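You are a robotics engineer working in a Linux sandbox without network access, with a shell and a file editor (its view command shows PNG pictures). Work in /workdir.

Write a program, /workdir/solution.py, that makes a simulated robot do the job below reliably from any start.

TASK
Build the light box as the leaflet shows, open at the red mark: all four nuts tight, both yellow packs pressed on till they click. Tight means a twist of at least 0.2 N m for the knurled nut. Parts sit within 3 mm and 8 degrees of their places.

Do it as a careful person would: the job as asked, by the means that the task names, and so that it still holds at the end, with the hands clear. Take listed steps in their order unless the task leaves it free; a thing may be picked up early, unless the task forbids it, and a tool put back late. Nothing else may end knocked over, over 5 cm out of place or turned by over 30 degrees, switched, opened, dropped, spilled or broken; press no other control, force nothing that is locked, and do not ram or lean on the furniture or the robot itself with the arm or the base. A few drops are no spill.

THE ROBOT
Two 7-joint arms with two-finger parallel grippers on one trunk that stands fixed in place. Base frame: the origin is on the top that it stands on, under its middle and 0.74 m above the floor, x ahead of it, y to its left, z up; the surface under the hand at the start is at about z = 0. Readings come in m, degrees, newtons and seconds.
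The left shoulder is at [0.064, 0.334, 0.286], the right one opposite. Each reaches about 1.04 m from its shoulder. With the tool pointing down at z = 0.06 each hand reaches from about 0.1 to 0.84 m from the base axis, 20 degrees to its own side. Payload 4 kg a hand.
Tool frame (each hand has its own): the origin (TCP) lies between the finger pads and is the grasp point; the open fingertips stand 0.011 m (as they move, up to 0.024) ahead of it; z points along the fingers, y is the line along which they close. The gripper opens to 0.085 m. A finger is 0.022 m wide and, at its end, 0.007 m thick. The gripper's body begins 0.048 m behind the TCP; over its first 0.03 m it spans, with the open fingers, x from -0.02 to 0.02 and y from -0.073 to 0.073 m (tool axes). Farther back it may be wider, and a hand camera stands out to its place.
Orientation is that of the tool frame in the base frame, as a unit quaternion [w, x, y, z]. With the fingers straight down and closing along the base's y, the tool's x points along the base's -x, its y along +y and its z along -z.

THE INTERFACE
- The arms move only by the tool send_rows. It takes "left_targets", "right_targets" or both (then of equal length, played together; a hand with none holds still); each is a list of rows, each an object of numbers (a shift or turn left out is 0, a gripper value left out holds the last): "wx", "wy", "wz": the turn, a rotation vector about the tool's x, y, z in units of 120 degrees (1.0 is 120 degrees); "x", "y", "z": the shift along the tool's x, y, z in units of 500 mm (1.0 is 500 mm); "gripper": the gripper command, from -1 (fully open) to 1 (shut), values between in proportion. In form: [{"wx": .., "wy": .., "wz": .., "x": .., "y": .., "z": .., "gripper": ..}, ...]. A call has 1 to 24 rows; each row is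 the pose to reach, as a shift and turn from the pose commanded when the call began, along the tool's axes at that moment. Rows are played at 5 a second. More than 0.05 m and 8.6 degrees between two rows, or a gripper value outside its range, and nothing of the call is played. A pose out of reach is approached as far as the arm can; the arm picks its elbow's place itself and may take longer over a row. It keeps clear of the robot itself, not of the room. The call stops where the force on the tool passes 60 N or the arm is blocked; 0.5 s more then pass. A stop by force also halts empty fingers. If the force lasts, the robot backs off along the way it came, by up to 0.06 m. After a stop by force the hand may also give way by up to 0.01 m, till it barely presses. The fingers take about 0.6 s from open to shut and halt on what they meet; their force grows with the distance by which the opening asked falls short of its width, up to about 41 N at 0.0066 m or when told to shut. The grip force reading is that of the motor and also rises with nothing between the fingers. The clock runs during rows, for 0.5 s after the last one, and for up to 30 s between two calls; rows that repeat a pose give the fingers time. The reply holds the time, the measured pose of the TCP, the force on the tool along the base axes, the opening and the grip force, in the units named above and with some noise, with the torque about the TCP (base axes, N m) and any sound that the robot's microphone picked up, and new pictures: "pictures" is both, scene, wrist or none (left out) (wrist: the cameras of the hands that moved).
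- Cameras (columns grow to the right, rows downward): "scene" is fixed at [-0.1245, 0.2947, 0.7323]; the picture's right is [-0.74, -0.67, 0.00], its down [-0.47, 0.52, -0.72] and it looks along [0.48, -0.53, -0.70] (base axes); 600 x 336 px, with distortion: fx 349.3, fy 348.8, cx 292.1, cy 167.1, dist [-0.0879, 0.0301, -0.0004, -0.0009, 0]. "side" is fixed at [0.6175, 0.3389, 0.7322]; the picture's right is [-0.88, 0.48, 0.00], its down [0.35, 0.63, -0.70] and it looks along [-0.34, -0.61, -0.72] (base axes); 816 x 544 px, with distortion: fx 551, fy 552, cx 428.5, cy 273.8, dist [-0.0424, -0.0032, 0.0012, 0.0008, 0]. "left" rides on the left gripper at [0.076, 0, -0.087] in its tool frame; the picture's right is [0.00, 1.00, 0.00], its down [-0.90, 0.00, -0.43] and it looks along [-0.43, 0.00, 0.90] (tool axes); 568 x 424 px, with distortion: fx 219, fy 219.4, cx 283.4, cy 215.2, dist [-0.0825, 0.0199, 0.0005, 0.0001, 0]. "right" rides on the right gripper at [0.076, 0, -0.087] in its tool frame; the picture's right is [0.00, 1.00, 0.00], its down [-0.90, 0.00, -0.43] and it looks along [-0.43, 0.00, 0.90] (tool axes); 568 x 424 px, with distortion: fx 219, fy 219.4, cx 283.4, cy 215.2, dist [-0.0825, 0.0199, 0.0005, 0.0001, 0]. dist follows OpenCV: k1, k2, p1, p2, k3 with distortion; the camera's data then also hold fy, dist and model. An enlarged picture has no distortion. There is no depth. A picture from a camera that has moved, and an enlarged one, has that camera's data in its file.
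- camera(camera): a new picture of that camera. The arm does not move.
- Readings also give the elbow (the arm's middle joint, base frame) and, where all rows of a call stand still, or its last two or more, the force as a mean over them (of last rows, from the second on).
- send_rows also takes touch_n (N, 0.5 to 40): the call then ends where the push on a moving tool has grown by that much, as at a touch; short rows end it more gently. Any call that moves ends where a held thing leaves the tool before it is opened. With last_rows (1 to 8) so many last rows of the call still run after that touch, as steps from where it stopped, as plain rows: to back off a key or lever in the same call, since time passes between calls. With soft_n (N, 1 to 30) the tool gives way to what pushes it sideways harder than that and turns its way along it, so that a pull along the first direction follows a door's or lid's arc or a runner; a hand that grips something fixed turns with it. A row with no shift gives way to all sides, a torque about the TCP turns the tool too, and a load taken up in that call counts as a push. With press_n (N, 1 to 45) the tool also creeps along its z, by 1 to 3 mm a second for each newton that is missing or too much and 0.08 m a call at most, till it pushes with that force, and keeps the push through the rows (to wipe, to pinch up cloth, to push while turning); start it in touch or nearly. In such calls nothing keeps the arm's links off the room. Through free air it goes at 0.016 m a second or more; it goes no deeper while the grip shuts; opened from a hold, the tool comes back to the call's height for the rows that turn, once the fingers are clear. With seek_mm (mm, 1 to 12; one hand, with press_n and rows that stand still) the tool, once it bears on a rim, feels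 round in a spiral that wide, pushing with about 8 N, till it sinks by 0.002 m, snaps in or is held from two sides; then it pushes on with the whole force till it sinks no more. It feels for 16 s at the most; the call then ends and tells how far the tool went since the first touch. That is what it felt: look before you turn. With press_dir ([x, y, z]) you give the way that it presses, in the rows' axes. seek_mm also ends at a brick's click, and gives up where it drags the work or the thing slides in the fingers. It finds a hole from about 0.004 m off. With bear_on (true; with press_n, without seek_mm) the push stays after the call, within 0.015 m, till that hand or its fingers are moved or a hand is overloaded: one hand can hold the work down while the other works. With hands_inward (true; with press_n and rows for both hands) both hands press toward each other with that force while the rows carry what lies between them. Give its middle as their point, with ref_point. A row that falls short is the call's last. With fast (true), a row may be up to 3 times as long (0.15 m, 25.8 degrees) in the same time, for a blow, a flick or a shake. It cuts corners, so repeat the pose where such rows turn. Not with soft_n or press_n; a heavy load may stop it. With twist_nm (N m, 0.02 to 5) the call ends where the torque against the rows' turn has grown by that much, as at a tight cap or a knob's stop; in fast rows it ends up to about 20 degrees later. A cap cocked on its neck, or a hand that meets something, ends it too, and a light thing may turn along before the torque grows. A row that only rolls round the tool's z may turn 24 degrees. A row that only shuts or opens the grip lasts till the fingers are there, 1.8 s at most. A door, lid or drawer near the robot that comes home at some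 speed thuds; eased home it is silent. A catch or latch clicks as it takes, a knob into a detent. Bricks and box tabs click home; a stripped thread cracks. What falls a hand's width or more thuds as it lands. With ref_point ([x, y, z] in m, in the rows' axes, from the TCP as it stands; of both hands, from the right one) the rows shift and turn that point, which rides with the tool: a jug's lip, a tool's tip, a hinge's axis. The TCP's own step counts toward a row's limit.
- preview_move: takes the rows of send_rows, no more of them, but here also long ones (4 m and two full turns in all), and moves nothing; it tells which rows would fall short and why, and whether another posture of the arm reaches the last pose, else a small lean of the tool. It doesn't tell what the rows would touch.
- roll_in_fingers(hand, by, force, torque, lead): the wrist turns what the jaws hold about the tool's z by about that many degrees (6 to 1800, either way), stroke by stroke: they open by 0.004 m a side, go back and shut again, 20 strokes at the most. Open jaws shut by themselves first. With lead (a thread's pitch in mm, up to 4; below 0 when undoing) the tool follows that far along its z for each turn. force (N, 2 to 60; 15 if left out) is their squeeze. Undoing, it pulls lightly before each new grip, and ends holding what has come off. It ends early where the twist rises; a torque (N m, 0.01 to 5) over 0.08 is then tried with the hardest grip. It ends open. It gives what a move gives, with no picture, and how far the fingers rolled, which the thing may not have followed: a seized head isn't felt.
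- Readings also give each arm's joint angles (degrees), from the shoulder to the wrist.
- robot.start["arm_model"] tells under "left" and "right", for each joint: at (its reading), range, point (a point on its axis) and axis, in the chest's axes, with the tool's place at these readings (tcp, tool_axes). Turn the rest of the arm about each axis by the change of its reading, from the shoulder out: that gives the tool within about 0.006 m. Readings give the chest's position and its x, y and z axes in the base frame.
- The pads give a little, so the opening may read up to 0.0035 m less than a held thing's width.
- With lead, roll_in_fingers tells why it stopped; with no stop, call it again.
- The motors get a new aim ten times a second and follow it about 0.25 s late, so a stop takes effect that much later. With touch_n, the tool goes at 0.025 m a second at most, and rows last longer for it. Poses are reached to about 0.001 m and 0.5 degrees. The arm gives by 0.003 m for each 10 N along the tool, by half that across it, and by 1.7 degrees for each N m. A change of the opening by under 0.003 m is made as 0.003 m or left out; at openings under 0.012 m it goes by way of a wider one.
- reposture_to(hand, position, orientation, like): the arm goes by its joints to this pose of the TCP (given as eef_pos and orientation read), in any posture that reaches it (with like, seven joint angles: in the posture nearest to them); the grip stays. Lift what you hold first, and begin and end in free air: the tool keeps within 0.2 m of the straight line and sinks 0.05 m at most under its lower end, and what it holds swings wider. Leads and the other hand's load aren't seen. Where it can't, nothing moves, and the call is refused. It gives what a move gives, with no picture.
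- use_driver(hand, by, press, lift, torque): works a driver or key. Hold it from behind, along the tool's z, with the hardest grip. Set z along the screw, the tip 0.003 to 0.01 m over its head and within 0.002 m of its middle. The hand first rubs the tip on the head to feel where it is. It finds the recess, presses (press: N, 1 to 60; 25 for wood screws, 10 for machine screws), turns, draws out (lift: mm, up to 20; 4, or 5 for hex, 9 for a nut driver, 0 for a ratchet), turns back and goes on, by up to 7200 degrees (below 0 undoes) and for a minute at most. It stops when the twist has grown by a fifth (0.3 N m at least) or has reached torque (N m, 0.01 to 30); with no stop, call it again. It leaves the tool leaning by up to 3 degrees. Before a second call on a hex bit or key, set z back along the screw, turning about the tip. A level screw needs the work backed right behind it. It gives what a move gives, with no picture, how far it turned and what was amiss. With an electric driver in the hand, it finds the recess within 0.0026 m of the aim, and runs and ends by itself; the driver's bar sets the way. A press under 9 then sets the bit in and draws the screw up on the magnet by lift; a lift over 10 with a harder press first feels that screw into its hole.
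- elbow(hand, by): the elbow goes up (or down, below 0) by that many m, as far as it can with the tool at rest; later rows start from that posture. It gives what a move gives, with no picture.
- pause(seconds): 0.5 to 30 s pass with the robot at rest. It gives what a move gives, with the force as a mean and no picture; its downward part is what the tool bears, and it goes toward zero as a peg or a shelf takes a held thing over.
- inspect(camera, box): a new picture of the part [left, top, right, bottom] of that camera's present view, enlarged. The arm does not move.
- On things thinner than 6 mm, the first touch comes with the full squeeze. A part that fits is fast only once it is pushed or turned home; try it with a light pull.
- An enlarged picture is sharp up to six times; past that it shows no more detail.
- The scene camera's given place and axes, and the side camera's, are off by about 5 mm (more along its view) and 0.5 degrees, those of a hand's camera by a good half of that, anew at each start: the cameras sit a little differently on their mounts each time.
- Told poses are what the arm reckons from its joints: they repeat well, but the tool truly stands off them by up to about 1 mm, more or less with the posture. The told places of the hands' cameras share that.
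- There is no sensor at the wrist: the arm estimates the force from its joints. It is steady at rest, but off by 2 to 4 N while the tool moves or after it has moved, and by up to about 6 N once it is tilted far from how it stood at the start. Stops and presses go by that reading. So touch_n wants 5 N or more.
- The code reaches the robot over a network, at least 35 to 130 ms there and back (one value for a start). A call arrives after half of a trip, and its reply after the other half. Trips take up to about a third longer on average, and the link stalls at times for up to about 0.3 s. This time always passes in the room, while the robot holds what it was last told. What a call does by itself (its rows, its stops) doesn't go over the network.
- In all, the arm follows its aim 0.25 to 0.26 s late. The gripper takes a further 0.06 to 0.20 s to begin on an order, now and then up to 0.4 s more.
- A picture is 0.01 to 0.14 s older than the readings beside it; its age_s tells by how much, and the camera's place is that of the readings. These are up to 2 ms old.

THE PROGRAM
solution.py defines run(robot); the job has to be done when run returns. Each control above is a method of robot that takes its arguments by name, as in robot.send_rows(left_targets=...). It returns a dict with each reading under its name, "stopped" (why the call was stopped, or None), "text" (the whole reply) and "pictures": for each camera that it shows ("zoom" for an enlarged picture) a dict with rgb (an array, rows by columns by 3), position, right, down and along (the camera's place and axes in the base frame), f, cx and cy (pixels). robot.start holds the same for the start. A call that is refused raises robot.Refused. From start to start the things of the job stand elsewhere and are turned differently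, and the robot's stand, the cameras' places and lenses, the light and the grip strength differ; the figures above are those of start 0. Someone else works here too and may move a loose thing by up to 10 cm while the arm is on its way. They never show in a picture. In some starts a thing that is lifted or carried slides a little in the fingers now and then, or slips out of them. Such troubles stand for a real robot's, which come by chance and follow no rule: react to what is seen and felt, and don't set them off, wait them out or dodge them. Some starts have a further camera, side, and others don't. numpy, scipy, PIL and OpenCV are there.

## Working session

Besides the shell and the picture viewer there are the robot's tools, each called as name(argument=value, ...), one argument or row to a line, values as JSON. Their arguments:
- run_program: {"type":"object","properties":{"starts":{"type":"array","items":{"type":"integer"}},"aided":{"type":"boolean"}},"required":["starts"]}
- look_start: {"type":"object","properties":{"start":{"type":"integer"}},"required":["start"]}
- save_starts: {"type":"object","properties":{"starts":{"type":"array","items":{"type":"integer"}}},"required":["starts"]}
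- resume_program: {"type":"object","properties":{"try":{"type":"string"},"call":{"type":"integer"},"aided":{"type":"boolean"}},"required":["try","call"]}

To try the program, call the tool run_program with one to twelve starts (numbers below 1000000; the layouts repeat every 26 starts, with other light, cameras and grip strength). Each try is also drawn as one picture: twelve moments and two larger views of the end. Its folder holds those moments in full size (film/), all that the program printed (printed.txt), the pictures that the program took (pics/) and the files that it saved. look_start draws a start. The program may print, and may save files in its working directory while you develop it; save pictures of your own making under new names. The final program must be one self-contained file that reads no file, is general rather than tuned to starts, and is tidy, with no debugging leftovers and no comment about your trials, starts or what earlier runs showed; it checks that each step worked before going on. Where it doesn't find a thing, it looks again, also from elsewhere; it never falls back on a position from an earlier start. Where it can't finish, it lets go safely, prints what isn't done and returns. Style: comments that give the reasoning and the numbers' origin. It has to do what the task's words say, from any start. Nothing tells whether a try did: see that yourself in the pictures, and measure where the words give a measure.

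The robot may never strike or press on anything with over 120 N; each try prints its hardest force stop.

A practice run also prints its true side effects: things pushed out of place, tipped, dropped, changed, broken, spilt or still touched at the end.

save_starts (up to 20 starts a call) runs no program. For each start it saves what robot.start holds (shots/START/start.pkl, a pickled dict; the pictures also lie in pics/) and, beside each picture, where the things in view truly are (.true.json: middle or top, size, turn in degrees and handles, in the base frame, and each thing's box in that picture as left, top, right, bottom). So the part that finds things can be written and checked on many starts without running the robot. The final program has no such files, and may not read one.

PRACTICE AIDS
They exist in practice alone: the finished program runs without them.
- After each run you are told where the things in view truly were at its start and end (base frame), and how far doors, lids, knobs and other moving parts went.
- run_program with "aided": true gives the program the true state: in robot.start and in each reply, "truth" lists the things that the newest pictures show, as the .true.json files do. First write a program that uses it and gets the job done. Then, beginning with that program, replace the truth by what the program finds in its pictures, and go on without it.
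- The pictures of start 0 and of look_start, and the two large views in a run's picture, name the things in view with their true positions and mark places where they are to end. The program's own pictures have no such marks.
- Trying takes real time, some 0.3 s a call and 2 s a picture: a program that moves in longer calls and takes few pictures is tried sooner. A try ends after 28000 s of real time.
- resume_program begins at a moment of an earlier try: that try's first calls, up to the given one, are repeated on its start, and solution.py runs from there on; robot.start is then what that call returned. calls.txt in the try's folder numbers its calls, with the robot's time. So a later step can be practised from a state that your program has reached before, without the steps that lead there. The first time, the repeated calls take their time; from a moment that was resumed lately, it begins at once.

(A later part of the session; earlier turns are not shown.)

```bash
cd /workdir && cat src/70_job.py
```

```text
# ---------------------------------------------------------------- looking and handling

def finger_shape(opening):
    """The fingers and their links, as far as they hide things from the hand camera."""
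    shape, h, t = Shape(), opening / 2, tips_ahead(opening)
    for s in (-1, 1):
        shape.solid(rectangle(0.022, 0.006, 0, s * (h + 0.0048)), t - 0.04, t)
        shape.solid(rectangle(0.03, 0.03, 0, s * (h + 0.018)), -0.06, t - 0.03)
    return shape.solid(rectangle(0.04, 0.14), -0.09, -0.06)


def likeliest(shift, noise):
    """How a part has moved in the jaws, from a measured shift.  One picture hardly tells a
    shift along its view from none, so weigh it against what is usual: a firm hold, or a slide."""
    cases = []
    for chance, spread in ((0.85, (0.7, 0.7, 0.4, 0.3, 0.4, 0.4)), (0.15, (2, 0.7, 8, 0.3, 3, 0.4))):
        prior = np.diag((np.repeat([MM, DEG], 3) * spread) ** 2)
        weighed = np.linalg.solve(prior + noise, shift)
        cases.append((2 * np.log(chance) - shift @ weighed - np.linalg.slogdet(prior + noise)[1], prior @ weighed))
    return max(cases, key=lambda case: case[0])[1]


# The left hand: out of the way, and looking at what the right one holds up over the middle of the table.
PARKED, WATCHING, SHOWING = hand_pose([0.3, 0.55, 0.36], 40), hand_pose([0.35, 0.42, 0.34], 90, 42), [0.35, -0.02, 0.3]


# In enlarged views from three sides, parts fitted to 0.6 or better and look-alikes to 0.55 or worse.
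SEEN = 0.57


class Worker:
    """Looks at things, takes them up and sets them down."""

    def __init__(self, robot):
        self.arm, self.room = Arm(robot), Room()
        self.wide = View(robot.start["pictures"]["right"])
        self.camera = inv(self.arm.pose) @ self.wide.told
        self.mount, self.calibrated, self.wood = np.eye(4), False, None
        # The held thing; the hand in its frame when it was taken, and as last measured.
        self.held = self.taken = self.grasp = None

    def foresee(self, hand):
        """The hand camera's view from this pose, without its picture."""
        view = self.wide
        view.told, view.mount, view.blockers = hand @ self.camera, self.mount, [(finger_shape(self.arm.opening), hand)]
        if self.arm.holding:
            view.blockers.append((self.held.kind.shape, hand @ inv(self.grasp)))
        return view

    def zoom(self, camera, wide, points, margin, pixel=0.0):
        """The part of a camera's wide view that shows these points, enlarged
        6 times at most, and no more than till a pixel there is of this size."""
        uv = np.clip(wide.project(points), 0, wide.size)
        low, high = uv.min(0) - margin, uv.max(0) + margin
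        least = pixel * wide.focal[0] / np.linalg.norm(points.mean(0) - wide.pose[:3, 3])
        half = np.clip(max(*(high - low) / wide.size, least), 1 / 6, 1) * wide.size / 2
        middle = np.clip((low + high) / 2, half, wide.size - half)
        return self.arm.picture(camera, np.rint(np.r_[middle - half, middle + half]).astype(int).tolist())

    def look(self, points=None, margin=8, pixel=0.0, at_held=False):
        """A view by the hand camera: all of it, or enlarged to these points."""
        wide = self.foresee(self.arm.pose)
        picture = self.arm.picture("right") if points is None else self.zoom("right", wide, points, margin, pixel)
        return View(picture, self.mount, wide.blockers[:1 if at_held else 2])

    def load(self):
        return apply(inv(self.grasp), self.held.kind.corners) if self.arm.holding else ()

    def rise(self):
        high = raised(self.arm.aim, self.load())
        if high[2, 3] > self.arm.aim[2, 3] + MM and self.arm.move(high, 0.015):
            raise Trouble("the hand was stopped on its way up")

    def travel(self, T):
        """Up to cruising height and across to above T.  Long ways go by the joints,
        since rows that turn the hand swing the elbow out toward the wall."""
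        self.rise()
        arm, load = self.arm, self.load()
        goal = raised(T, load)
        if (np.abs(untwist(inv(arm.aim) @ goal)) < np.repeat([0.07, 6 * DEG], 3)).all() and not arm.move(goal, 0.015):
            return
        for stop in self.room.route(arm.aim, goal, arm.opening, load):
            self.swing(stop)

    def swing(self, T, halvings=2):
        """The robot refuses some wide swings whole, but makes them in halves."""
        try:
            if self.arm.reposture(T):
                raise Trouble("the arm was stopped on its way")
        except Refused:
            if not halvings:
                raise
            for stop in links((posture(self.arm.aim) + posture(T)) / 2)[1], T:
                self.swing(stop, halvings - 1)

    def calibrate(self):
        """The camera's error on its mount stays with the hand and the plate stays on the table,
        so views of the plate with the wrist turned four ways give both."""
        guess, corners = self.room.base, BASE.corners[1::2]
        views, seen = [], []
        for turn in (-135, -45, 45, 135):
            self.travel(hand_pose(guess[:3, 3], azimuth(guess[:3, 3]) + turn))
            view = self.look(apply(guess, corners), 14)
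            rough = on_table(12 * MM, 3) + [(Z, 6 * MM)]
            found = fit([view], BASE.shape, guess, rough)
            found = refine([view], BASE.shape, found.pose, rough + [(ROLL, DEG), (PITCH, DEG)], ())
            if found.quality > 0.6:
                views.append(view)
                seen.append(view.project(apply(found.pose, corners)))
        if len(views) < 4:
            raise Trouble("the base can't be made out from all sides")

        def base(p):
            return guess @ twist(np.r_[p[6:8], 0, p[8:]])

        def misses(p):
            for view in views:
                view.mount = twist(p[:6])
            pixels = [view.project(apply(base(p), corners)) - uv for view, uv in zip(views, seen)]
            # Corners are good to 0.2 px; the mount is off by about 3 mm and a quarter degree.
            return np.r_[np.ravel(pixels) / 0.2, p[:3] / (3 * MM), p[3:6] / (0.25 * DEG)]

        p = least_squares(misses, np.zeros(11), x_scale=1e-3).x
        self.mount, self.calibrated, self.room.base = twist(p[:6]), True, upright(base(p))

    def near_view(self, thing, reach):
        """Pixels finer than a third of a millimetre would only show where the shapes are a little off."""
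        corners = [apply(thing.pose, thing.kind.corners) + (x, y, 0) for x, y in rectangle(2 * reach, 2 * reach)]
        return self.look(np.vstack(corners), 4, MM / 3)

    def measure(self, thing, views, reach, turn):
        """Renew the pose of a loose thing from close views of it."""
        kind = thing.kind
        others = self.room.bodies(thing) + [(SLOT, thing.pose)] * (kind in PANELS)
        found = fit(views, kind.shape, thing.pose, standing(kind, reach, turn), others)
        if found.quality < 0.4:
            raise Trouble(f"the {kind.name} isn't where it was")
        thing.pose = found.pose

    def examine(self, guess):
        """What enlarged views from three sides make of a thing: its stance, its pose and how well that fits."""
        room, views = self.room, []
        corners = np.vstack([apply(guess.pose, guess.kind.corners) + (x, y, 0) for x, y in rectangle(0.04, 0.04)])
        eye = [*guess.middle[:2], max(0.31, guess.middle[2] + 0.25)]
        # Far from the shoulder, only a hand that leans back gets its camera there.
        hands = [hand_pose((0, 0, 0), azimuth(eye) + turn, lean)
                 for turn, lean in ((0, 0), (60, 0), (-60, 0), (120, 0), (-120, 0), (0, -25), (0, -45))]
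        for side in np.c_[circle(2, n=3), np.zeros(3)]:
            poses = [raised(shifted(T, eye + side * out - apply(T, self.camera[:3, 3]))) for out in (0.13, 0.09, 0.05, 0, -0.05) for T in hands]
            poses = [T for T in poses if reachable(T) and min(room.clearance([T], self.arm.opening)) > 0.01]
            for T in sorted(poses, key=lambda T: -round(self.foresee(T).shows(corners).mean(), 1))[:4]:
                with suppress(Trouble):
                    self.travel(T)
                    views.append(self.near_view(guess, 0.02))
                    break
        feet = np.unique(np.maximum(guess.pose[2, 3] + np.array([-0.01, 0, 0.01]), 0))
        if not views:
            return Thing(guess.kind, guess.pose, 0)
        return leaning(views, self.wood, hunt(views, self.wood, guess.kind, feet, room.bodies(), 1, [guess])[0], room.bodies())

    def reach_for(self, thing, grip):
        """Bring the open jaws round a thing, looking from high up and again from just above it."""
        arm, kind = self.arm, thing.kind

        def hand(height=0.0):
            return above(thing.gripped @ grip.coming, height)

        self.rise()
        arm.grip(grip.opening)
        # From straight above a panel is a mere line; its ends show well only from the sides.
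        views = []
        for aside in (0.055, -0.055) if kind in PANELS else (0,):
            self.travel(shifted(hand(kind.bite + 0.03), upright(thing.pose)[:3, 1] * aside))
            views.append(self.near_view(thing, 8 * MM))
        self.measure(thing, views, 8 * MM, 5)
        near = hand(kind.bite + 0.03)
        if arm.move(shifted(near, UP * (arm.aim[2, 3] - near[2, 3])), 0.015) or arm.move(near, 0.02, touch_n=12):
            raise Trouble(f"the hand met something above the {kind.name}")
        self.measure(thing, [self.near_view(thing, 3 * MM)] + views * (kind in PANELS), 3 * MM, 1)
        if arm.move(hand(kind.bite + 0.005), 0.01, touch_n=8) or arm.move(hand(), 0.004, touch_n=8):
            # A finger may stop on what lies beside the part; 8 mm of it are enough to hold it.
            short = np.linalg.norm((arm.pose - hand())[:3, 3])
            if short > max(kind.bite - 8 * MM, 3 * MM):
                raise Trouble(f"the fingers met something at the {kind.name}")
            arm.move(hand(short + 1.5 * MM * (short > 3 * MM)))

    def take(self, thing, grip):
        """A thing that can't be taken is looked for anew, and then tried in another grip."""
        arm, room, kind = self.arm, self.room, thing.kind
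        try:
            self.reach_for(thing, grip)
            arm.grip(0)
            if not -min(4.5 * MM, grip.span / 2) < arm.opening - grip.span < 3 * MM:
                arm.grip(grip.opening)
                raise Trouble(f"the jaws didn't close on the {kind.name}")
        except Trouble:
            room.bumps.append(thing.gripped @ grip.coming)
            raise
        finally:
            room.loose.remove(thing)
        # The pads centre the part and lay its faces flat on themselves; along them it stays where it was.
        reached = grip.shut @ inv(thing.gripped @ grip.coming) @ arm.pose
        across = grip.shut[:3, 1] * ((reached - grip.shut)[:3, 3] @ grip.shut[:3, 1])
        self.grasp = self.taken = hand_pose(reached[:3, 3] - across, yaw_of(grip.shut), lean_of(reached))
        self.held, arm.holding, thing.pose = thing, grip.span, arm.pose @ inv(self.grasp)
        # Draw it gently off its peg or out of its slot.
        arm.move(above(arm.aim, 0.03), 0.008)

    def gauge(self):
        """Measure how the held part sits in the jaws."""
        kind, hand = self.held.kind, self.arm.pose
        pads = flat(*apply(self.taken, UP * 0.012), yaw_of(self.taken))
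        guess, taken = hand @ inv(self.grasp), hand @ inv(self.taken)
        view = self.look(apply(guess, kind.corners), 16, at_held=True)
        free = about(pads, zip(np.eye(6), (2 * MM, MM, 4 * MM, DEG, 2 * DEG, DEG)))
        firm = fit([view], kind.shape, guess, about(pads, [(X, 2 * MM), (Y, MM)]))
        slid = fit([view], kind.shape, shifted(taken, -UP * kind.bite * 0.4),
                   about(pads, [(X, 4 * MM), (Y, MM), (Z, kind.bite * 0.6), (PITCH, 5 * DEG)]))
        firm, slid = (refine([view], kind.shape, f.pose, free, ()) for f in (firm, slid))
        found = slid if slid.quality > firm.quality + 0.08 else firm
        if found.quality > 0.4:
            # Shading moves whole edges by some 0.15 mm, and a part shows about six of them.
            pixels = 0.15 * MM * view.focal[0] / np.linalg.norm(view.pose[:3, 3] - apply(taken, pads[:3, 3]))
            noise = np.linalg.inv(6 * found.hold / pixels ** 2 + np.diag(np.repeat([0.05, 1.0], 3) ** -2))
            shift = likeliest(untwist(inv(taken @ pads) @ found.pose @ pads), noise)
            self.grasp = inv(pads @ twist(shift) @ inv(pads)) @ self.taken

    def show(self):
        """Measure a held panel, which its own hand sees edge on, with the other hand's camera.  Shown
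        both ways round, that camera's error cancels, except along the fingers; the own camera gives that."""
        arm, kind, shifts = self.arm, self.held.kind, []
        middle = inv(self.grasp) @ frame(UP * kind.height / 2)
        for yaw in (0, 180):
            self.travel(hand_pose(SHOWING, yaw))
            arm.reposture(WATCHING, "left")
            guess = arm.pose @ inv(self.grasp)
            picture = self.zoom("left", View(arm.picture("left")), apply(guess, kind.corners), 14)
            view = View(picture, blockers=self.foresee(arm.pose).blockers[:1])
            freedom = about(frame(UP * kind.height / 2), [(X, 0.015), (Y, 0.008), (Z, 0.015), (PITCH, 8 * DEG)])
            found = fit([view], kind.shape, guess, freedom)
            if found.quality > 0.5:
                shifts.append(untwist(inv(guess @ self.grasp @ middle) @ found.pose @ self.grasp @ middle))
        arm.reposture(PARKED, "left")
        if len(shifts) == 2:
            held = middle @ twist(np.mean(shifts, 0) * [1, 0, 1, 0, 1, 0]) @ inv(middle) @ inv(self.grasp)
            view = self.look(apply(arm.pose @ held, kind.corners), 16, at_held=True)
            found = fit([view], kind.shape, arm.pose @ held, about(inv(held), [(Y, MM), (Z, 0.008)]))
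            self.grasp = self.taken = inv(found.pose) @ arm.pose

    def release(self):
        self.arm.grip(self.arm.holding + 2 * self.held.kind.spare)
        self.arm.move(above(self.arm.aim, 0.03), 0.01)
        self.rise()

    def set_down(self, T, stance):
        """Put the held part on the table or its holder, in this stance; it is let go only
        once it stands.  The push also turns back a part that has pivoted in the jaws."""
        arm, kind = self.arm, self.held.kind
        hand = T @ (frame() if stance is kind else kind.tip) @ self.taken
        self.travel(hand)
        arm.move(above(hand, kind.bite + 0.01), 0.02, touch_n=12)
        arm.move(above(hand, -0.005), 0.002, touch_n=12 if kind in PANELS else 6)
        if arm.pose[2, 3] > hand[2, 3] + kind.bite:
            raise Trouble(f"something is in the way of setting the {kind.name} down")
        self.held.kind, self.held.pose = stance, T
        self.room.loose.append(self.held)
        self.release()

    def relay(self, thing, spots, stance, worth):
        """Move a part to one of these spots in whatever grip it allows, if that costs less than worth."""
        turnable = thing.kind.length > 2 * max(thing.kind.width, thing.kind.height) and thing.pose[2, 3] < 5 * MM
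        cost, plan = self.room.plan(thing, spots, stance, range(-45, 46, 15) if turnable else (0,))
        if cost < worth:
            grip, thing.pose, target = plan
            self.take(thing, grip)
            self.set_down(target, stance)
        return cost < worth

    def tip(self, thing):
        """Tip a part back by a quarter turn.  The hand leans far for that,
        so from a tight spot the part is first moved as it lies."""
        room, kind = self.room, thing.kind
        spots = room.free_spots(kind.before, thing.middle)
        if self.relay(thing, spots, kind.before, 14):
            return True
        roomy = (T for T in room.free_spots(kind, thing.middle) if room.plan(Thing(kind, T), spots, kind.before)[0] < 12)
        self.relay(thing, list(islice(roomy, 16)), kind, 30)
        return self.relay(thing, room.free_spots(kind.before, thing.middle), kind.before, 45)

    def stand_up(self, thing):
        """Tip a fallen part back and see how it then lies, till it is upright.  None if the hand can't get at it."""
        for _ in range(5):
            if thing.kind.before is thing.kind:
                return thing
            if not self.tip(thing):
                break
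            self.room.loose.remove(thing)
            thing = self.examine(thing)
            if thing.quality < SEEN:
                raise Trouble(f"the {thing.kind.name} isn't where it was set down")
            self.room.loose.append(thing)
        return None
```

```bash
cd /workdir && cat src/80_build.py; cat dev/log.py; cat dev/inj.py dev/x16.py
```

```text
# ---------------------------------------------------------------- building

class Step:
    """One part of the leaflet.  entry is the height at which it meets its guide; it
    counts as in place if it stops less than slack above its place (in the base's frame)."""

    def __init__(self, kind, place, entry, slack):
        self.kind, self.place, self.entry, self.slack = kind, place, entry, slack * MM


# The red mark is on the base's -y side.  A nut meets its thread 6.6 mm above its place,
# a pack its contacts 2.4 mm above; each slack is well under what a part on a rim would show.
LEAFLET = ([Step(PUCK, flat(0, 0, RECESS_FLOOR, 0), PLATE, 3)]
           + [Step(POST, flat(x, y, PLATE, 0), ROD_TOP, 32) for x, y in RODS]
           + [Step(BACKDROP, flat(0, 0.065, PLATE, 0), POST_TOP, 30)]
           + [Step(DIFFUSER, flat(x, 0, PLATE, 90), POST_TOP, 30) for x in (0.09, -0.09)]
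           + [Step(RAIL, flat(x, 0, POST_TOP, 90), ROD_TOP, 9) for x in (0.09, -0.09)]
           + [Step(BAR, flat(0, y, RAIL_TOP, 0), ROD_TOP, 9) for y in (0.065, -0.065)]
           + [Step(NUT, flat(x, y, BAR_TOP, 0), ROD_TOP, 9) for x, y in RODS]
           + [Step(PACK, flat(0, y, BAR_TOP, 0), BAR_TOP + 4 * MM, 5.5) for y in (0.065, -0.065)])
THREAD = 6.6 * MM
MARK = np.c_[rectangle(12 * MM, 2 * MM, 0, -0.074), [PLATE] * 4]


class Builder(Worker):
    """Works through the leaflet."""

    def __init__(self, robot):
        super().__init__(robot)
        self.todo, self.surveys, self.clicked, self.furniture = list(LEAFLET), 0, False, None

    def overlook(self):
        """Pictures of the whole work place, each time from somewhat other places."""
        room, aside = self.room, circle(0.05, n=5)[2 * self.surveys % 5] * (self.surveys > 0)
        self.surveys += 1
        views = []
        if self.wood is None:
            self.travel(hand_pose([0.42, -0.17, 0.35], 0))
            views.append(self.look())
            self.wood = wood_tint(views[0])
            room.wall = Clutter(views, self.wood, []).wall
        right, middle, left = room.wall + 0.15, room.wall + 0.42, min(room.wall + 0.66, 0.08)
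        for place in ((0.45, right), (0.45, middle), (0.42, left), (0.22, left), (0.22, middle), (0.22, right)):
            # Close to the shoulder the elbow swings back, where it may meet the wall.
            poses = [hand_pose([*(place + aside + [ahead, 0]), 0.35], 0) for ahead in np.arange(5) * 0.025]
            self.travel(max(poses, key=lambda T: min(room.clearance([T], self.arm.opening, self.load())[0], 0.015)))
            views.append(self.look())
        return views

    def find_base(self, views):
        """The plate looks the same from both ends; the red mark tells them apart
        at first, and later the way that it stood before."""
        room = self.room
        guesses = [t.pose for t in sightings(views, self.wood, BASE, 0, [], 3)] + ([] if room.base is None else [room.base])
        if room.base is not None:
            guesses = [T @ rot("z", 180 * (T[:3, 0] @ room.base[:3, 0] < 0)) for T in guesses]
        found = max((fit(views, room.box(), T, on_table(6 * MM, 3)) for T in guesses), key=lambda f: f.quality, default=Fit(None))
        if found.quality < 0.5:
            raise Trouble("the base isn't in sight")
        if room.base is None:
            ends = [found.pose, found.pose @ rot("z", 180)]
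            red = [colour_at(views, self.wood, "mark", apply(T, MARK)) for T in ends]
            if max(red) < 3 * min(red) + 0.02:
                raise Trouble("the red mark can't be made out")
            found.pose = ends[np.argmax(red)]
        room.base = found.pose

    def survey(self):
        """Find the base, the parts that are still to go in, and what else stands around."""
        room = self.room
        self.arm.reposture(PARKED, "left")
        views = self.overlook()
        self.find_base(views)
        if not self.calibrated:
            self.calibrate()
            for view in views:
                view.mount = self.mount
            # Tall things first, since they hide the low ones.
            for kind in (POST, BACKDROP, DIFFUSER, RAIL, BAR, PUCK, PACK, NUT):
                room.loose += detect(views, self.wood, kind, self.missing(kind), [Thing(BASE, room.base)] + room.loose)
        else:
            room.loose = [t for t in room.loose if self.unmoved(t, views)]
        room.clutter = Clutter(views, self.wood, room.bodies())
        room.wall, self.furniture = room.clutter.wall, self.furniture or room.clutter
        if self.missing(self.todo[0].kind):
            self.recover(self.todo[0], views)
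            room.clutter = Clutter(views, self.wood, room.bodies())

    def unmoved(self, thing, views):
        found = rated(views, self.wood, thing, standing(thing.kind, 2 * MM, 1), self.room.bodies(thing))
        return found.quality > 0.68 and np.linalg.norm(found.middle - thing.middle) < 4 * MM

    def missing(self, kind):
        return sum(step.kind is kind for step in self.todo) - sum(t.kind in kind.stances for t in self.room.loose)

    def recover(self, step, views):
        """Look for parts that were dropped or moved: on the table, the base and the holders, and at their place in the box."""
        room, kind = self.room, step.kind
        guesses = hunt(views, self.wood, kind, (0, 0.012, max(0.022, step.place[2, 3])), room.bodies(), self.missing(kind) + 3)
        # What has stood there from the start, like the leaflet with its drawings, is less likely to be the part.
        for guess in guesses:
            guess.quality -= 0.2 * (self.furniture.distance(guess.middle) < 0)
        guesses = best_first(guesses)[:5]
        sure = [t for t in guesses if t.quality > 0.7]
        for guess in sure + [Thing(kind, room.base @ step.place)] + [t for t in guesses[len(sure):] if t.quality > 0.3]:
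            if self.missing(kind):
                thing = self.examine(guess)
                if thing.quality > SEEN and all(np.linalg.norm(thing.middle - t.middle) > 0.015 for t in room.loose):
                    room.loose.append(thing)

    def fetch(self, step):
        """Take up the handiest part for this step; returns its place, turned to suit the hand.
        One that has fallen over or onto the base goes first, since it may be in the way of the others."""
        room, kind = self.room, step.kind
        things, goals = [t for t in room.loose if t.kind in kind.stances], [room.base @ step.place]
        raised_again = list(filter(None, [self.stand_up(t) for t in things if t.kind is not kind]))
        things = raised_again or [t for t in room.loose if t.kind is kind]
        if not things:
            raise Trouble(f"no {kind.name} is in sight that the hand can get at")
        cost, plan, thing = min((room.plan(t, goals, kind) + (t,) for t in things),
                                key=lambda option: option[0] - 20 * overlap(option[2], Thing(BASE, room.base)))
        if cost > 12 and kind not in PANELS and self.relay(thing, room.free_spots(kind, thing.middle), kind, cost - 4):
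            cost, plan = room.plan(thing, goals, kind)
        if plan is None:
            raise Trouble(f"the hand can't get at the {kind.name}")
        grip, thing.pose, target = plan
        self.take(thing, grip)
        return inv(room.base) @ target

    def guide(self, kind, place):
        """What leads the part to its place: the recess, the bar, or the rod or post at the camera's end.
        Returns its shape, its pose on the base, points that the camera must see, and its play."""
        if kind is PUCK:
            return RECESS, frame(), RECESS.points[::6, 0], on_table(3 * MM)
        if kind is PACK:
            return BAR.shape, shifted(place, -UP * BAR.height), PACK.corners[::2] * 1.2 + UP * BAR.height, on_table(3 * MM, 1)
        end = apply(place, self.grasp[:3, 0] * [kind.length / 2, 0, 0])
        x, y = min(RODS, key=lambda rod: np.linalg.norm(rod - end[:2]))
        if kind in PANELS:
            return POST.shape, frame((x, y, PLATE)), POST.corners[1::2], on_table(2 * MM, 3)
        tip = Solid(rectangle(8 * MM, 8 * MM), max(place[2, 3], POST_TOP), ROD_TOP)
        return rods_shape([(0, 0)]), frame((x, y, 0)), tip.corners, on_table(2 * MM)

    def hover(self, place, points):
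        """Hold the part over its place, no farther back or aside than it takes to see these points past it."""
        room = self.room
        hand = raised(room.base @ place @ self.grasp, self.load())

        def merit(T):
            free = reachable(T) and room.clearance([T], self.arm.opening, self.load())[0] > 5 * MM
            return free, self.foresee(T).shows(points).sum()

        steps = [(0, 0), (12, 0), (25, 0), (40, 0)] + [(back, side) for back in (0, 25) for side in (25, -25, 45, -45)]
        self.travel(max((shifted(hand, upright(hand)[:3, :2] @ [-back, side] * MM) for back, side in steps), key=merit))

    def sight(self, kind, place, again):
        """Measure both the held part and its guide; returns the hand's pose for the seated part.
        One camera sees both from one spot, so most of its error drops out."""
        room = self.room
        shape, at, points, play = self.guide(kind, place)
        self.hover(place, apply(room.base @ at, points))
        self.gauge()
        slide = np.abs(untwist(self.taken @ inv(self.grasp))) > np.repeat([2 * MM, 0.7 * DEG], 3)
        if kind in PANELS and (again or slide.any()):
            self.show()
            self.hover(place, apply(room.base @ at, points))
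        found = fit([self.look()], room.box(), room.base, on_table(6 * MM, 2))
        if found.quality < 0.4:
            raise Trouble("the base isn't where it was")
        room.base = found.pose
        guess = room.base @ at
        others = [(s, T) for s, T in room.bodies() if s is not BASE.shape and (s is not shape or apart(T, guess) > 5 * MM)]
        found = fit([self.look(apply(guess, points), 10)], shape, guess, play, others)
        return shifted(room.base @ place, (found.pose - guess)[:3, 3] * (found.quality > 0.5)) @ self.grasp

    def lower(self, step, seat):
        """Down toward the seat, by touch; whether the part got there.  If not, the hand is back above the guide."""
        arm = self.arm
        entry = shifted(seat, UP * (step.entry - step.place[2, 3]))
        if arm.pose[2, 3] > entry[2, 3] + 0.012:
            arm.move(shifted(entry, UP * (arm.aim[2, 3] - entry[2, 3])), 0.015)
            if arm.move(shifted(entry, UP * 0.02), 0.02, touch_n=12):
                raise Trouble(f"the {step.kind.name} met something above its place")
        caught = arm.move(shifted(entry, UP * 0.004), 0.008, touch_n=8) or arm.move(shifted(entry, -UP * 0.005), MM, touch_n=5)
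        # Once it is in its guide, friction may stop it on the way, so try a little harder.
        for force in () if caught else (8, 12, 16):
            if arm.pose[2, 3] > seat[2, 3] + step.slack:
                arm.move(shifted(seat, -UP * 0.002), 0.003, touch_n=force)
        # A panel that stops short has slid in the jaws, or has pivoted and stands askew in its grooves.
        short = arm.pose[2, 3] - seat[2, 3]
        if short < step.slack and (short < 6 * MM or step.kind not in PANELS or self.spot(step)):
            return True
        arm.move(shifted(arm.aim, UP * (entry[2, 3] + 0.008 - arm.aim[2, 3])), 0.005)
        return False

    def insert(self, step, place):
        """Guides leave about a millimetre of play.  If the part lands on a rim, measure
        again, since it may have slid in the jaws, and then feel round that far."""
        ring = circle(2.6 * MM, n=6)[[0, 3, 1, 4, 2, 5]]
        for attempt, (x, y) in enumerate([(0, 0), (0, 0), *ring]):
            if self.lower(step, shifted(self.sight(step.kind, place, attempt > 0), (x, y, 0))):
                return
        raise Trouble(f"the {step.kind.name} doesn't go into its place")

    def spot(self, step):
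        """The part of this step if the hand camera, from above its place, sees it there; else None."""
        room, kind = self.room, step.kind
        T = shifted(room.base @ step.place, UP * THREAD * (kind is NUT))
        view = self.look(apply(T, kind.corners), 14, MM / 3, at_held=True)
        found = fit([view], kind.shape, T, on_table(2 * MM, 0 if kind.round else 1) + [(Z, 3 * MM)], room.bodies())
        colour = colour_at([view], self.wood, kind.name, apply(found.pose, kind.skin), room.bodies())
        self.seen = found.quality, colour
        # The empty recess has the puck's outline, and the bare bar has edges like a pack's.
        least_edges, least_colour = {PUCK: (0.5, 0.1), PACK: (0.4, 0.22), RAIL: (0.75, 0),
                                     BAR: (0.75, 0.1), BACKDROP: (0.75, 0)}.get(kind, (0.6, 0))
        return Thing(kind, found.pose) if found.quality > least_edges and colour >= least_colour else None

    def in_place(self, step, thing):
        """Whether a part that was found after a mishap has stayed in its place or slid into it."""
        kind, off = step.kind, inv(self.room.base @ step.place) @ thing.pose
        miss = apply(off, UP * kind.height / 2) - UP * kind.height / 2
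        miss[2] -= np.clip(miss[2], 0, THREAD * (kind is NUT))
        straight = off[2, 2] > np.cos(4 * DEG) and (kind.round or abs(wrap(yaw_of(off), kind.symmetry)) < 4)
        return thing.kind is kind and straight and np.linalg.norm(miss) < 2.5 * MM and (self.clicked or kind is not PACK)

    def press_home(self):
        """Push the held pack on with 50 N at most; whether it clicked."""
        arm = self.arm
        arm.heard = ""
        # The arm gives 3 mm for each 10 N, so each row adds under 7 N.
        for _ in range(12):
            if "snap" in arm.heard or arm.force > 46 or arm.play([shifted(arm.aim, -UP * 0.002)]):
                break
        arm.play([shifted(arm.aim, UP * arm.force * 0.3 * MM)])
        # A pack that stands a light pull is home even if its click went unheard.
        self.clicked = "snap" in arm.heard or arm.move(shifted(arm.pose, UP * 0.008), MM, touch_n=6)
        return self.clicked

    def press_on(self, step, place):
        """A pack that has tumbled doesn't show which way up it is.  On its side it is 2 mm narrower in
        the jaws, and upside down it won't click; then it is rolled over on the table for another try."""
        on_side = self.arm.opening < PACK.width - MM
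        for _ in range(0 if on_side else 2):
            self.insert(step, place)
            if self.press_home():
                return
        self.put_back()
        pack = self.held
        try:
            pack.kind = ON_SIDE if on_side else UPSIDE_DOWN
            while pack.kind is not PACK and self.tip(pack):
                pass
        finally:
            pack.kind = PACK
        raise Trouble("the pack lay on its side" if on_side else "the pack didn't click")

    def tighten(self, nut):
        """Run a nut down its thread (1 mm pitch, six turns) with an upright hand centred on it.  The wrist's
        torque reading is coarse, so ask for well over 0.2 N m and take a stop only when it repeats."""
        arm, p = self.arm, nut.pose[:3, 3]
        nut.pose, grip = flat(*p, azimuth(p)), Grip(NUT)
        grip.coming = shifted(grip.coming, UP * 0.002)
        self.reach_for(nut, grip)
        stops = 0
        for _ in range(9):
            stopped = arm.call("roll_in_fingers", hand="right", by=720, lead=1.0, torque=0.38, force=25)
            stops = stops + 1 if stopped and "torque" in stopped else 0
            if stops == 2 or stopped and not stops:
                break
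        self.rise()
        if stops < 2:
            raise Trouble("the nut didn't get tight")

    def build(self, step):
        room, kind = self.room, step.kind
        part = next((t for t in room.loose if self.in_place(step, t)), None)
        if part:
            room.loose.remove(part)
        else:
            (self.press_on if kind is PACK else self.insert)(step, self.fetch(step))
            self.release()
            part = self.spot(step)
            if part is None:
                raise Trouble(f"the {kind.name} isn't seen in its place")
        if kind is NUT:
            self.tighten(part)
        room.built.append(Thing(kind, step.place))
        self.clicked = False

    def put_back(self):
        """Empty the hand: where the part came from, or else on open table."""
        if self.arm.holding:
            kind = self.held.kind
            try:
                self.set_down(self.held.pose, kind)
            except Dropped:
                raise
            except Trouble:
                for T in self.room.free_spots(kind, self.held.middle, 1)[:1]:
                    self.set_down(T, kind)

    def work(self):
        """After any trouble the hand is emptied and the table surveyed anew before the step is tried again."""
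        failures, unsure = 0, not self.surveys
        while self.todo and failures < 10:
            # The hand's shape is drawn a little large, so as a last resort it may seem to graze things.
            self.room.least_gap = 2 * MM if failures < 3 else -3 * MM
            try:
                if unsure:
                    self.put_back()
                    self.survey()
                self.build(self.todo[0])
            except Trouble as trouble:
                print(f"{self.todo[0].kind.name}: {trouble}")
                failures, unsure = failures + 1, True
            else:
                self.todo.pop(0)
                failures, unsure = 0, False

    def leave(self):
        """Empty the hand, take it well clear of everything and tell how the job stands."""
        with suppress(Trouble):
            self.put_back()
        with suppress(Trouble):
            self.rise()
            self.travel(hand_pose([0.35, -0.17, 0.35], 0))
        print("not done: " + ", ".join(step.kind.name for step in self.todo) if self.todo else "the light box is built")


def run(robot):
    builder = Builder(robot)
    try:
        builder.work()
    finally:
        builder.leave()

# ---- development harness
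import pickle,time,os,base64,zlib,sys,traceback
HARD={}; NFIT=[0]; NCALL=[0]; TRUTH=[None]; W=[None]; CLOCK=[0]
def say(*a): open('log.txt','a').write(' '.join(str(np.round(x,4)) if isinstance(x,(float,np.ndarray)) else str(x) for x in a)+'\n')
def mm(v): return '('+' '.join('%.1f'%x for x in np.r_[v[:3]*1e3,np.degrees(v[3:])])+')'
def short(T): return '[%.1f %.1f %.1f %.1f°]'%(*(T[:3,3]*1e3),yaw_of(T))
_print=print
def print(*a): say('PRINT',*a); open('ev.txt','a').write(f'{NCALL[0]} '+' '.join(map(str,a))+'\n')
def overlay_pic(tag,view,shape,pose,others,q):
    n=NFIT[0]; NFIT[0]+=1
    im=np.ascontiguousarray(np.clip(view.rgb[...,::-1],0,255).astype(np.uint8))
    uv,_,_=outline_in(view,shape,pose,np.eye(6)[:1],others)
    for u,v in uv: cv2.circle(im,(int(u*8),int(v*8)),7,(255,0,255),-1,cv2.LINE_AA,3)
    os.makedirs('fits',exist_ok=True); cv2.putText(im,f'{n} {tag} {q:.2f}',(4,18),0,.6,(0,255,255),2); cv2.imwrite(f'fits/{n:03d}.jpg',im,[1,80])
    return n,len(uv)
_fit=fit
def fit(views,shape,T,freedom,others=()):
    f=_fit(views,shape,T,freedom,others); fr=sys._getframe(1); who=fr.f_code.co_name
    if who=='rated': who=fr.f_back.f_code.co_name
    if who not in('detect','<genexpr>','<listcomp>','hunt','unmoved'):
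        n,c=overlay_pic(who,views[0],shape,f.pose,others,f.quality)
        say('  FIT',n,who,'pic',getattr(views[0],'number',None),'q %.2f n %d'%(f.quality,c),mm(untwist(inv(T)@f.pose)))
    return f
class Spy:
    def __init__(s,robot): s.r=robot; s.start=robot.start; s.Refused=robot.Refused
    def __getattr__(s,c):
        def call(**k):
            NCALL[0]+=1
            try: t=getattr(s.r,c)(**k)
            except s.Refused as e: say(NCALL[0],c,'REFUSED',e); raise
            CLOCK[0]=t.get('clock',CLOCK[0])
            if c in('camera','inspect','preview_move'):
                TRUTH[0]=t.get('truth')
                for p in t['pictures'].values(): p['number']=NCALL[0]
                return t
            rows=k.get('right_targets',[])
            o=' '.join(f'{a}={round(b,4) if isinstance(b,float) else b}' for a,b in k.items() if a not in('right_targets','like','position','orientation','hand'))
            if rows and 'gripper' in rows[0]: o+='grip %.2f'%rows[0]['gripper']
            known=('eef_pos','orientation','contact_force','wrist_torque','grip_width','grip_force','joint angles','elbow')
            extra=' | '.join(l for l in t['text'].split('\n') if not l.startswith(tuple(h+'_'+q for h in('left','right') for q in known)+('chest','clock','stopped','right joints allow','head pan','left_mean','right_mean','hardest','stops so','left joints allow')) and l!=t['stopped'])
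            for l in t['text'].split('\n'):
                if l.startswith(('hardest','stops so')) and HARD.get(l[:5])!=l: HARD[l[:5]]=l; extra+=' !! '+l
            say(NCALL[0],c[:4],len(rows),o,'t',t['clock'],'p',' '.join('%.1f'%(x*1e3) for x in t['right_eef_pos']),'F',t['right_contact_force'],'w %.1f'%(t['right_grip_width']*1e3),t['right_grip_force'],(t['stopped'] or '')[:90],extra,*([t['right_wrist_torque'],t['right_joint angles'][6]] if c[:4]=='roll' else []))
            return t
        return call
_vi=View.__init__
def _init(s,picture,*a,**k): _vi(s,picture,*a,**k); s.number=picture.get('number')
View.__init__=_init
def kname(k): return 'pack/2' if k is ON_SIDE else 'pack/3' if k is UPSIDE_DOWN else k.name+('' if k is k.stances[0] else '/%d'%k.stances.index(k))
KINDS={kname(s):s for k in list(globals().values()) if isinstance(k,Kind) for s in k.stances+[k]}
class Pk(pickle.Pickler):
    def persistent_id(s,o):
        if isinstance(o,Kind): return ('kind',kname(o))
        if isinstance(o,Step): return ('step',LEAFLET.index(o))
        if isinstance(o,Spy): return ('spy',0)
    def reducer_override(s,o):
        if isinstance(o,type) and o.__name__ in globals() and globals()[o.__name__] is o: return (eval,(f'__import__("builtins").G[{o.__name__!r}]',))
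        return NotImplemented
import builtins,io; builtins.G=globals()
def save(w,name):
    rgb=w.wide.rgb; w.wide.rgb=None; st=w.arm.state; w.arm.state={}; cls={id(c):(c,c.gaps) for c in (w.room.clutter,w.furniture) if c}
    for c,g in cls.values(): c.gaps=np.int8(np.clip(g/.002,-100,100))
    b=io.BytesIO(); Pk(b).dump((NCALL[0],w.__dict__)); w.wide.rgb=rgb; w.arm.state=st
    for c,g in cls.values(): c.gaps=g
    os.makedirs('ck',exist_ok=True); open(f'ck/{NCALL[0]}.pkl','wb').write(zlib.compress(b.getvalue())); say('CHECKPOINT',NCALL[0],name)
def make(robot):
    spy=Spy(robot)
    if 'RESUME' not in globals(): return Builder(spy)
    class Up(pickle.Unpickler):
        def persistent_load(s,p): return KINDS[p[1]] if p[0]=='kind' else LEAFLET[p[1]] if p[0]=='step' else spy
    NCALL[0],d=Up(io.BytesIO(zlib.decompress(base64.b64decode(RESUME)))).load()
    r=robot.pause(seconds=.5); r2=robot.camera(camera='right'); NCALL[0]+=2
    spy.start={**robot.start,**r,'pictures':r2['pictures']}
    w=Builder(spy); w.__dict__.update(d); w.arm.state=dict(spy.start)
    for c in {w.room.clutter,w.furniture}-{None}: c.gaps=c.gaps*.002
    return w
def after(cls,name,fn,before=None):
    old=getattr(cls,name)
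    def new(s,*a,**k):
        if before: before(s,*a)
        r=old(s,*a,**k)
        if fn: fn(s,r,*a)
        return r
    setattr(cls,name,new)
after(Builder,'build',None,lambda w,step,*a:save(w,'STEP %d %s'%(LEAFLET.index(step),step.kind.name)))
after(Builder,'survey',lambda w,r:say('SURVEY base',short(w.room.base),'wall %.3f'%w.room.wall,'mount',mm(untwist(w.mount)),*[kname(t.kind)+short(t.pose) for t in w.room.loose]))
after(Worker,'take',None,lambda w,t,g:say('TAKE',kname(t.kind),short(t.pose),'lean %.0f'%lean_of(g.shut),'at',mm(g.shut[:3,3]),'turn %.0f %.0f'%(yaw_of(g.shut),yaw_of(g.coming))))
def near_truth(p):
    c=[(np.linalg.norm(t['centre']-p),i,t) for i,t in enumerate(TRUTH[0] or []) if t['name']!='light box base']
    if c and min(c)[0]<.04: t=min(c)[2]; return 'TRUE-EST',mm(t['centre']-p),'tilt',t['tilt']
    return ()
after(Worker,'gauge',lambda w,r:say('  GAUGE',mm(untwist(w.taken@inv(w.grasp))),*near_truth(apply(w.arm.pose@inv(w.grasp),UP*w.held.kind.height/2))))
after(Builder,'spot',lambda w,r,step:say('SPOT',sys._getframe(2).f_code.co_name,step.kind.name,np.round(w.seen,2),*near_truth(apply(w.room.base@step.place,UP*step.kind.height/2))))
after(Builder,'lower',lambda w,r,step,seat:say('LOWER',step.kind.name,r,mm(w.arm.pose[:3,3]-seat[:3,3])))
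def dump(views,name,extra): pickle.dump(([{k:v for k,v in x.__dict__.items() if k not in('rgb','blockers','_slopes')}|{'rgb':np.uint8(x.rgb),'hand':x.blockers[0][1]} for x in views],extra),open(name,'wb'))
def tell(t): return '%s q %.2f %s tilt %.0f'%(kname(t.kind),t.quality,mm(t.middle),np.degrees(np.arccos(min(t.pose[2,2],1))))
_hunt=hunt
def hunt(views,wood,kind,feet,others,count,guesses=()):
    r=_hunt(views,wood,kind,feet,others,count,guesses)
    if W[0] is None: return r
    if guesses:
        n=[overlay_pic('examine '+kname(r[0].kind),v,r[0].kind.shape,r[0].pose,others,r[0].quality)[0] for v in views]
        say('EXAMINE',n,tell(guesses[0]),'->',tell(r[0]),*near_truth(r[0].middle)); open('ev.txt','a').write('   exam %d %s %s\n'%(n[0],tell(r[0]),' '.join(map(str,near_truth(r[0].middle)))))
        dump(views,f'exam{n[0]}.pkl',(W[0].arm.opening,wood,kname(guesses[0].kind),guesses[0].pose,[(kname(t.kind),t.pose) for t in W[0].room.loose]+[(kname(t.kind),W[0].room.base@t.pose) for t in W[0].room.built]+[('base',W[0].room.base)],TRUTH[0]))
    else: say('HUNT',*[tell(t)+';' for t in r[:5]])
    return r
after(Worker,'show',lambda w,r:say('  SHOWN',*near_truth(apply(w.arm.pose@inv(w.grasp),UP*w.held.kind.height/2))))
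after(Worker,'relay',lambda w,r,t,spots,st,worth:say('RELAY',kname(t.kind),kname(st),worth,r))
after(Room,'plan',lambda room,r,t,*a:say('  PLAN',kname(t.kind),mm(t.middle),'cost %.1f'%r[0]))
def odd(w,views):
    if 'truth' not in w.arm.robot.start: return
    for t in w.arm.robot.r.camera(camera='scene')['truth']:
        if t['tilt']>6: say('ODD',t); open('ev.txt','a').write(f"   odd {t['name']} tilt {t['tilt']} {t['centre']}\n")
    NCALL[0]+=1
    dump(views,f'views{NCALL[0]}.pkl',w.arm.opening)
after(Builder,'overlook',odd)
def score(robot):
    if 'truth' not in robot.start: return ''
    seen={}
    for cam in('scene','right'):
        for t in robot.camera(camera=cam)['truth']: seen[(t['name'],*t['centre'])]=t
    b=[t for t in seen.values() if t['name']=='light box base']
    if not b: return 'nobase'
    B=flat(*b[0]['centre'][:2],0,b[0]['yaw'])
    for t in seen.values(): say('END',t['name'],mm(apply(inv(B),t['centre'])),'yaw',round(wrap(t['yaw']-b[0]['yaw'])),'tilt',t['tilt'],t['foot_top_z'],{k:v for k,v in t.items() if k not in('name','centre','size','yaw','tilt','foot_top_z')} or '')
def run(robot):
    w=W[0]=make(robot)
    try: (main if 'main' in globals() else Builder.work)(w)
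    except Exception: say(traceback.format_exc()); _print('CRASH',traceback.format_exc()[-300:])
    if 'main' not in globals(): w.leave()
    score(robot)
    _print('left',len(w.todo),'calls',NCALL[0],'t',CLOCK[0],'events',len(open('ev.txt').readlines()) if os.path.exists('ev.txt') else 0)


# ---- injected slips: POOL of kind names, COUNT of them per start; the jaws open a little at a random moment after the take
INJ=globals().get('INJ'); _fetch=Builder.fetch
BOX=globals().get('BOX',.1); SWING=globals().get('SWING',.18)
def fetch(w,step):
    global INJ
    place=_fetch(w,step); arm=w.arm; kind=step.kind
    rng=np.random.default_rng(int(abs(arm.pose[0,3])*1e6))
    if INJ is None:
        ix=[i for i,s in enumerate(LEAFLET) if s.kind.name in POOL]
        INJ=[int(i) for i in rng.choice(ix,COUNT,replace=False)]; say('INJ',INJ)
    if LEAFLET.index(step) in INJ:
        INJ.remove(LEAFLET.index(step))
        T=raised(arm.aim,w.load()); phase='rise'; u=rng.random(); goal=raised(w.room.base@place@w.grasp,w.load())
        if u<BOX: phase='box'; w.travel(shifted(goal,(*rng.normal(0,.006,2),0))); T=arm.aim
        elif u<BOX+SWING:
            phase='swing'; w.rise(); S=links(posture(arm.aim)+(posture(goal)-posture(arm.aim))*rng.uniform(.1,.8))[1]
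            with suppress(Refused):
                if min(w.room.clearance([S],arm.opening,w.load()))>.01: w.travel(S)
            T=arm.aim
        else: T=shifted(arm.aim,(T-arm.aim)[:3,3]*rng.random())
        s={NUT:25,PACK:20,PUCK:15,BAR:4,RAIL:4,POST:3}.get(kind,.8)
        S=T@rot('y',np.clip(rng.normal(0,s),-45,45))@rot('x',np.clip(rng.normal(0,s/2 if kind not in(BAR,RAIL) else 10),-25,25))
        arm.move(T,.015)
        if reachable(S) and min(w.room.clearance([S],arm.opening,w.load()))>.01: arm.reposture(S)
        p=(arm.pose@inv(w.grasp))[:3,3]; arm.grip(arm.holding+.008); arm.call('pause',arm.aim,seconds=1.5)
        arm.grip(.04); w.rise(); save(w,'DROPPED')
        raise Dropped(f'INJECTED {phase} {mm(p)}')
    return place
Builder.fetch=fetch

POOL=('pack',); COUNT=2
```

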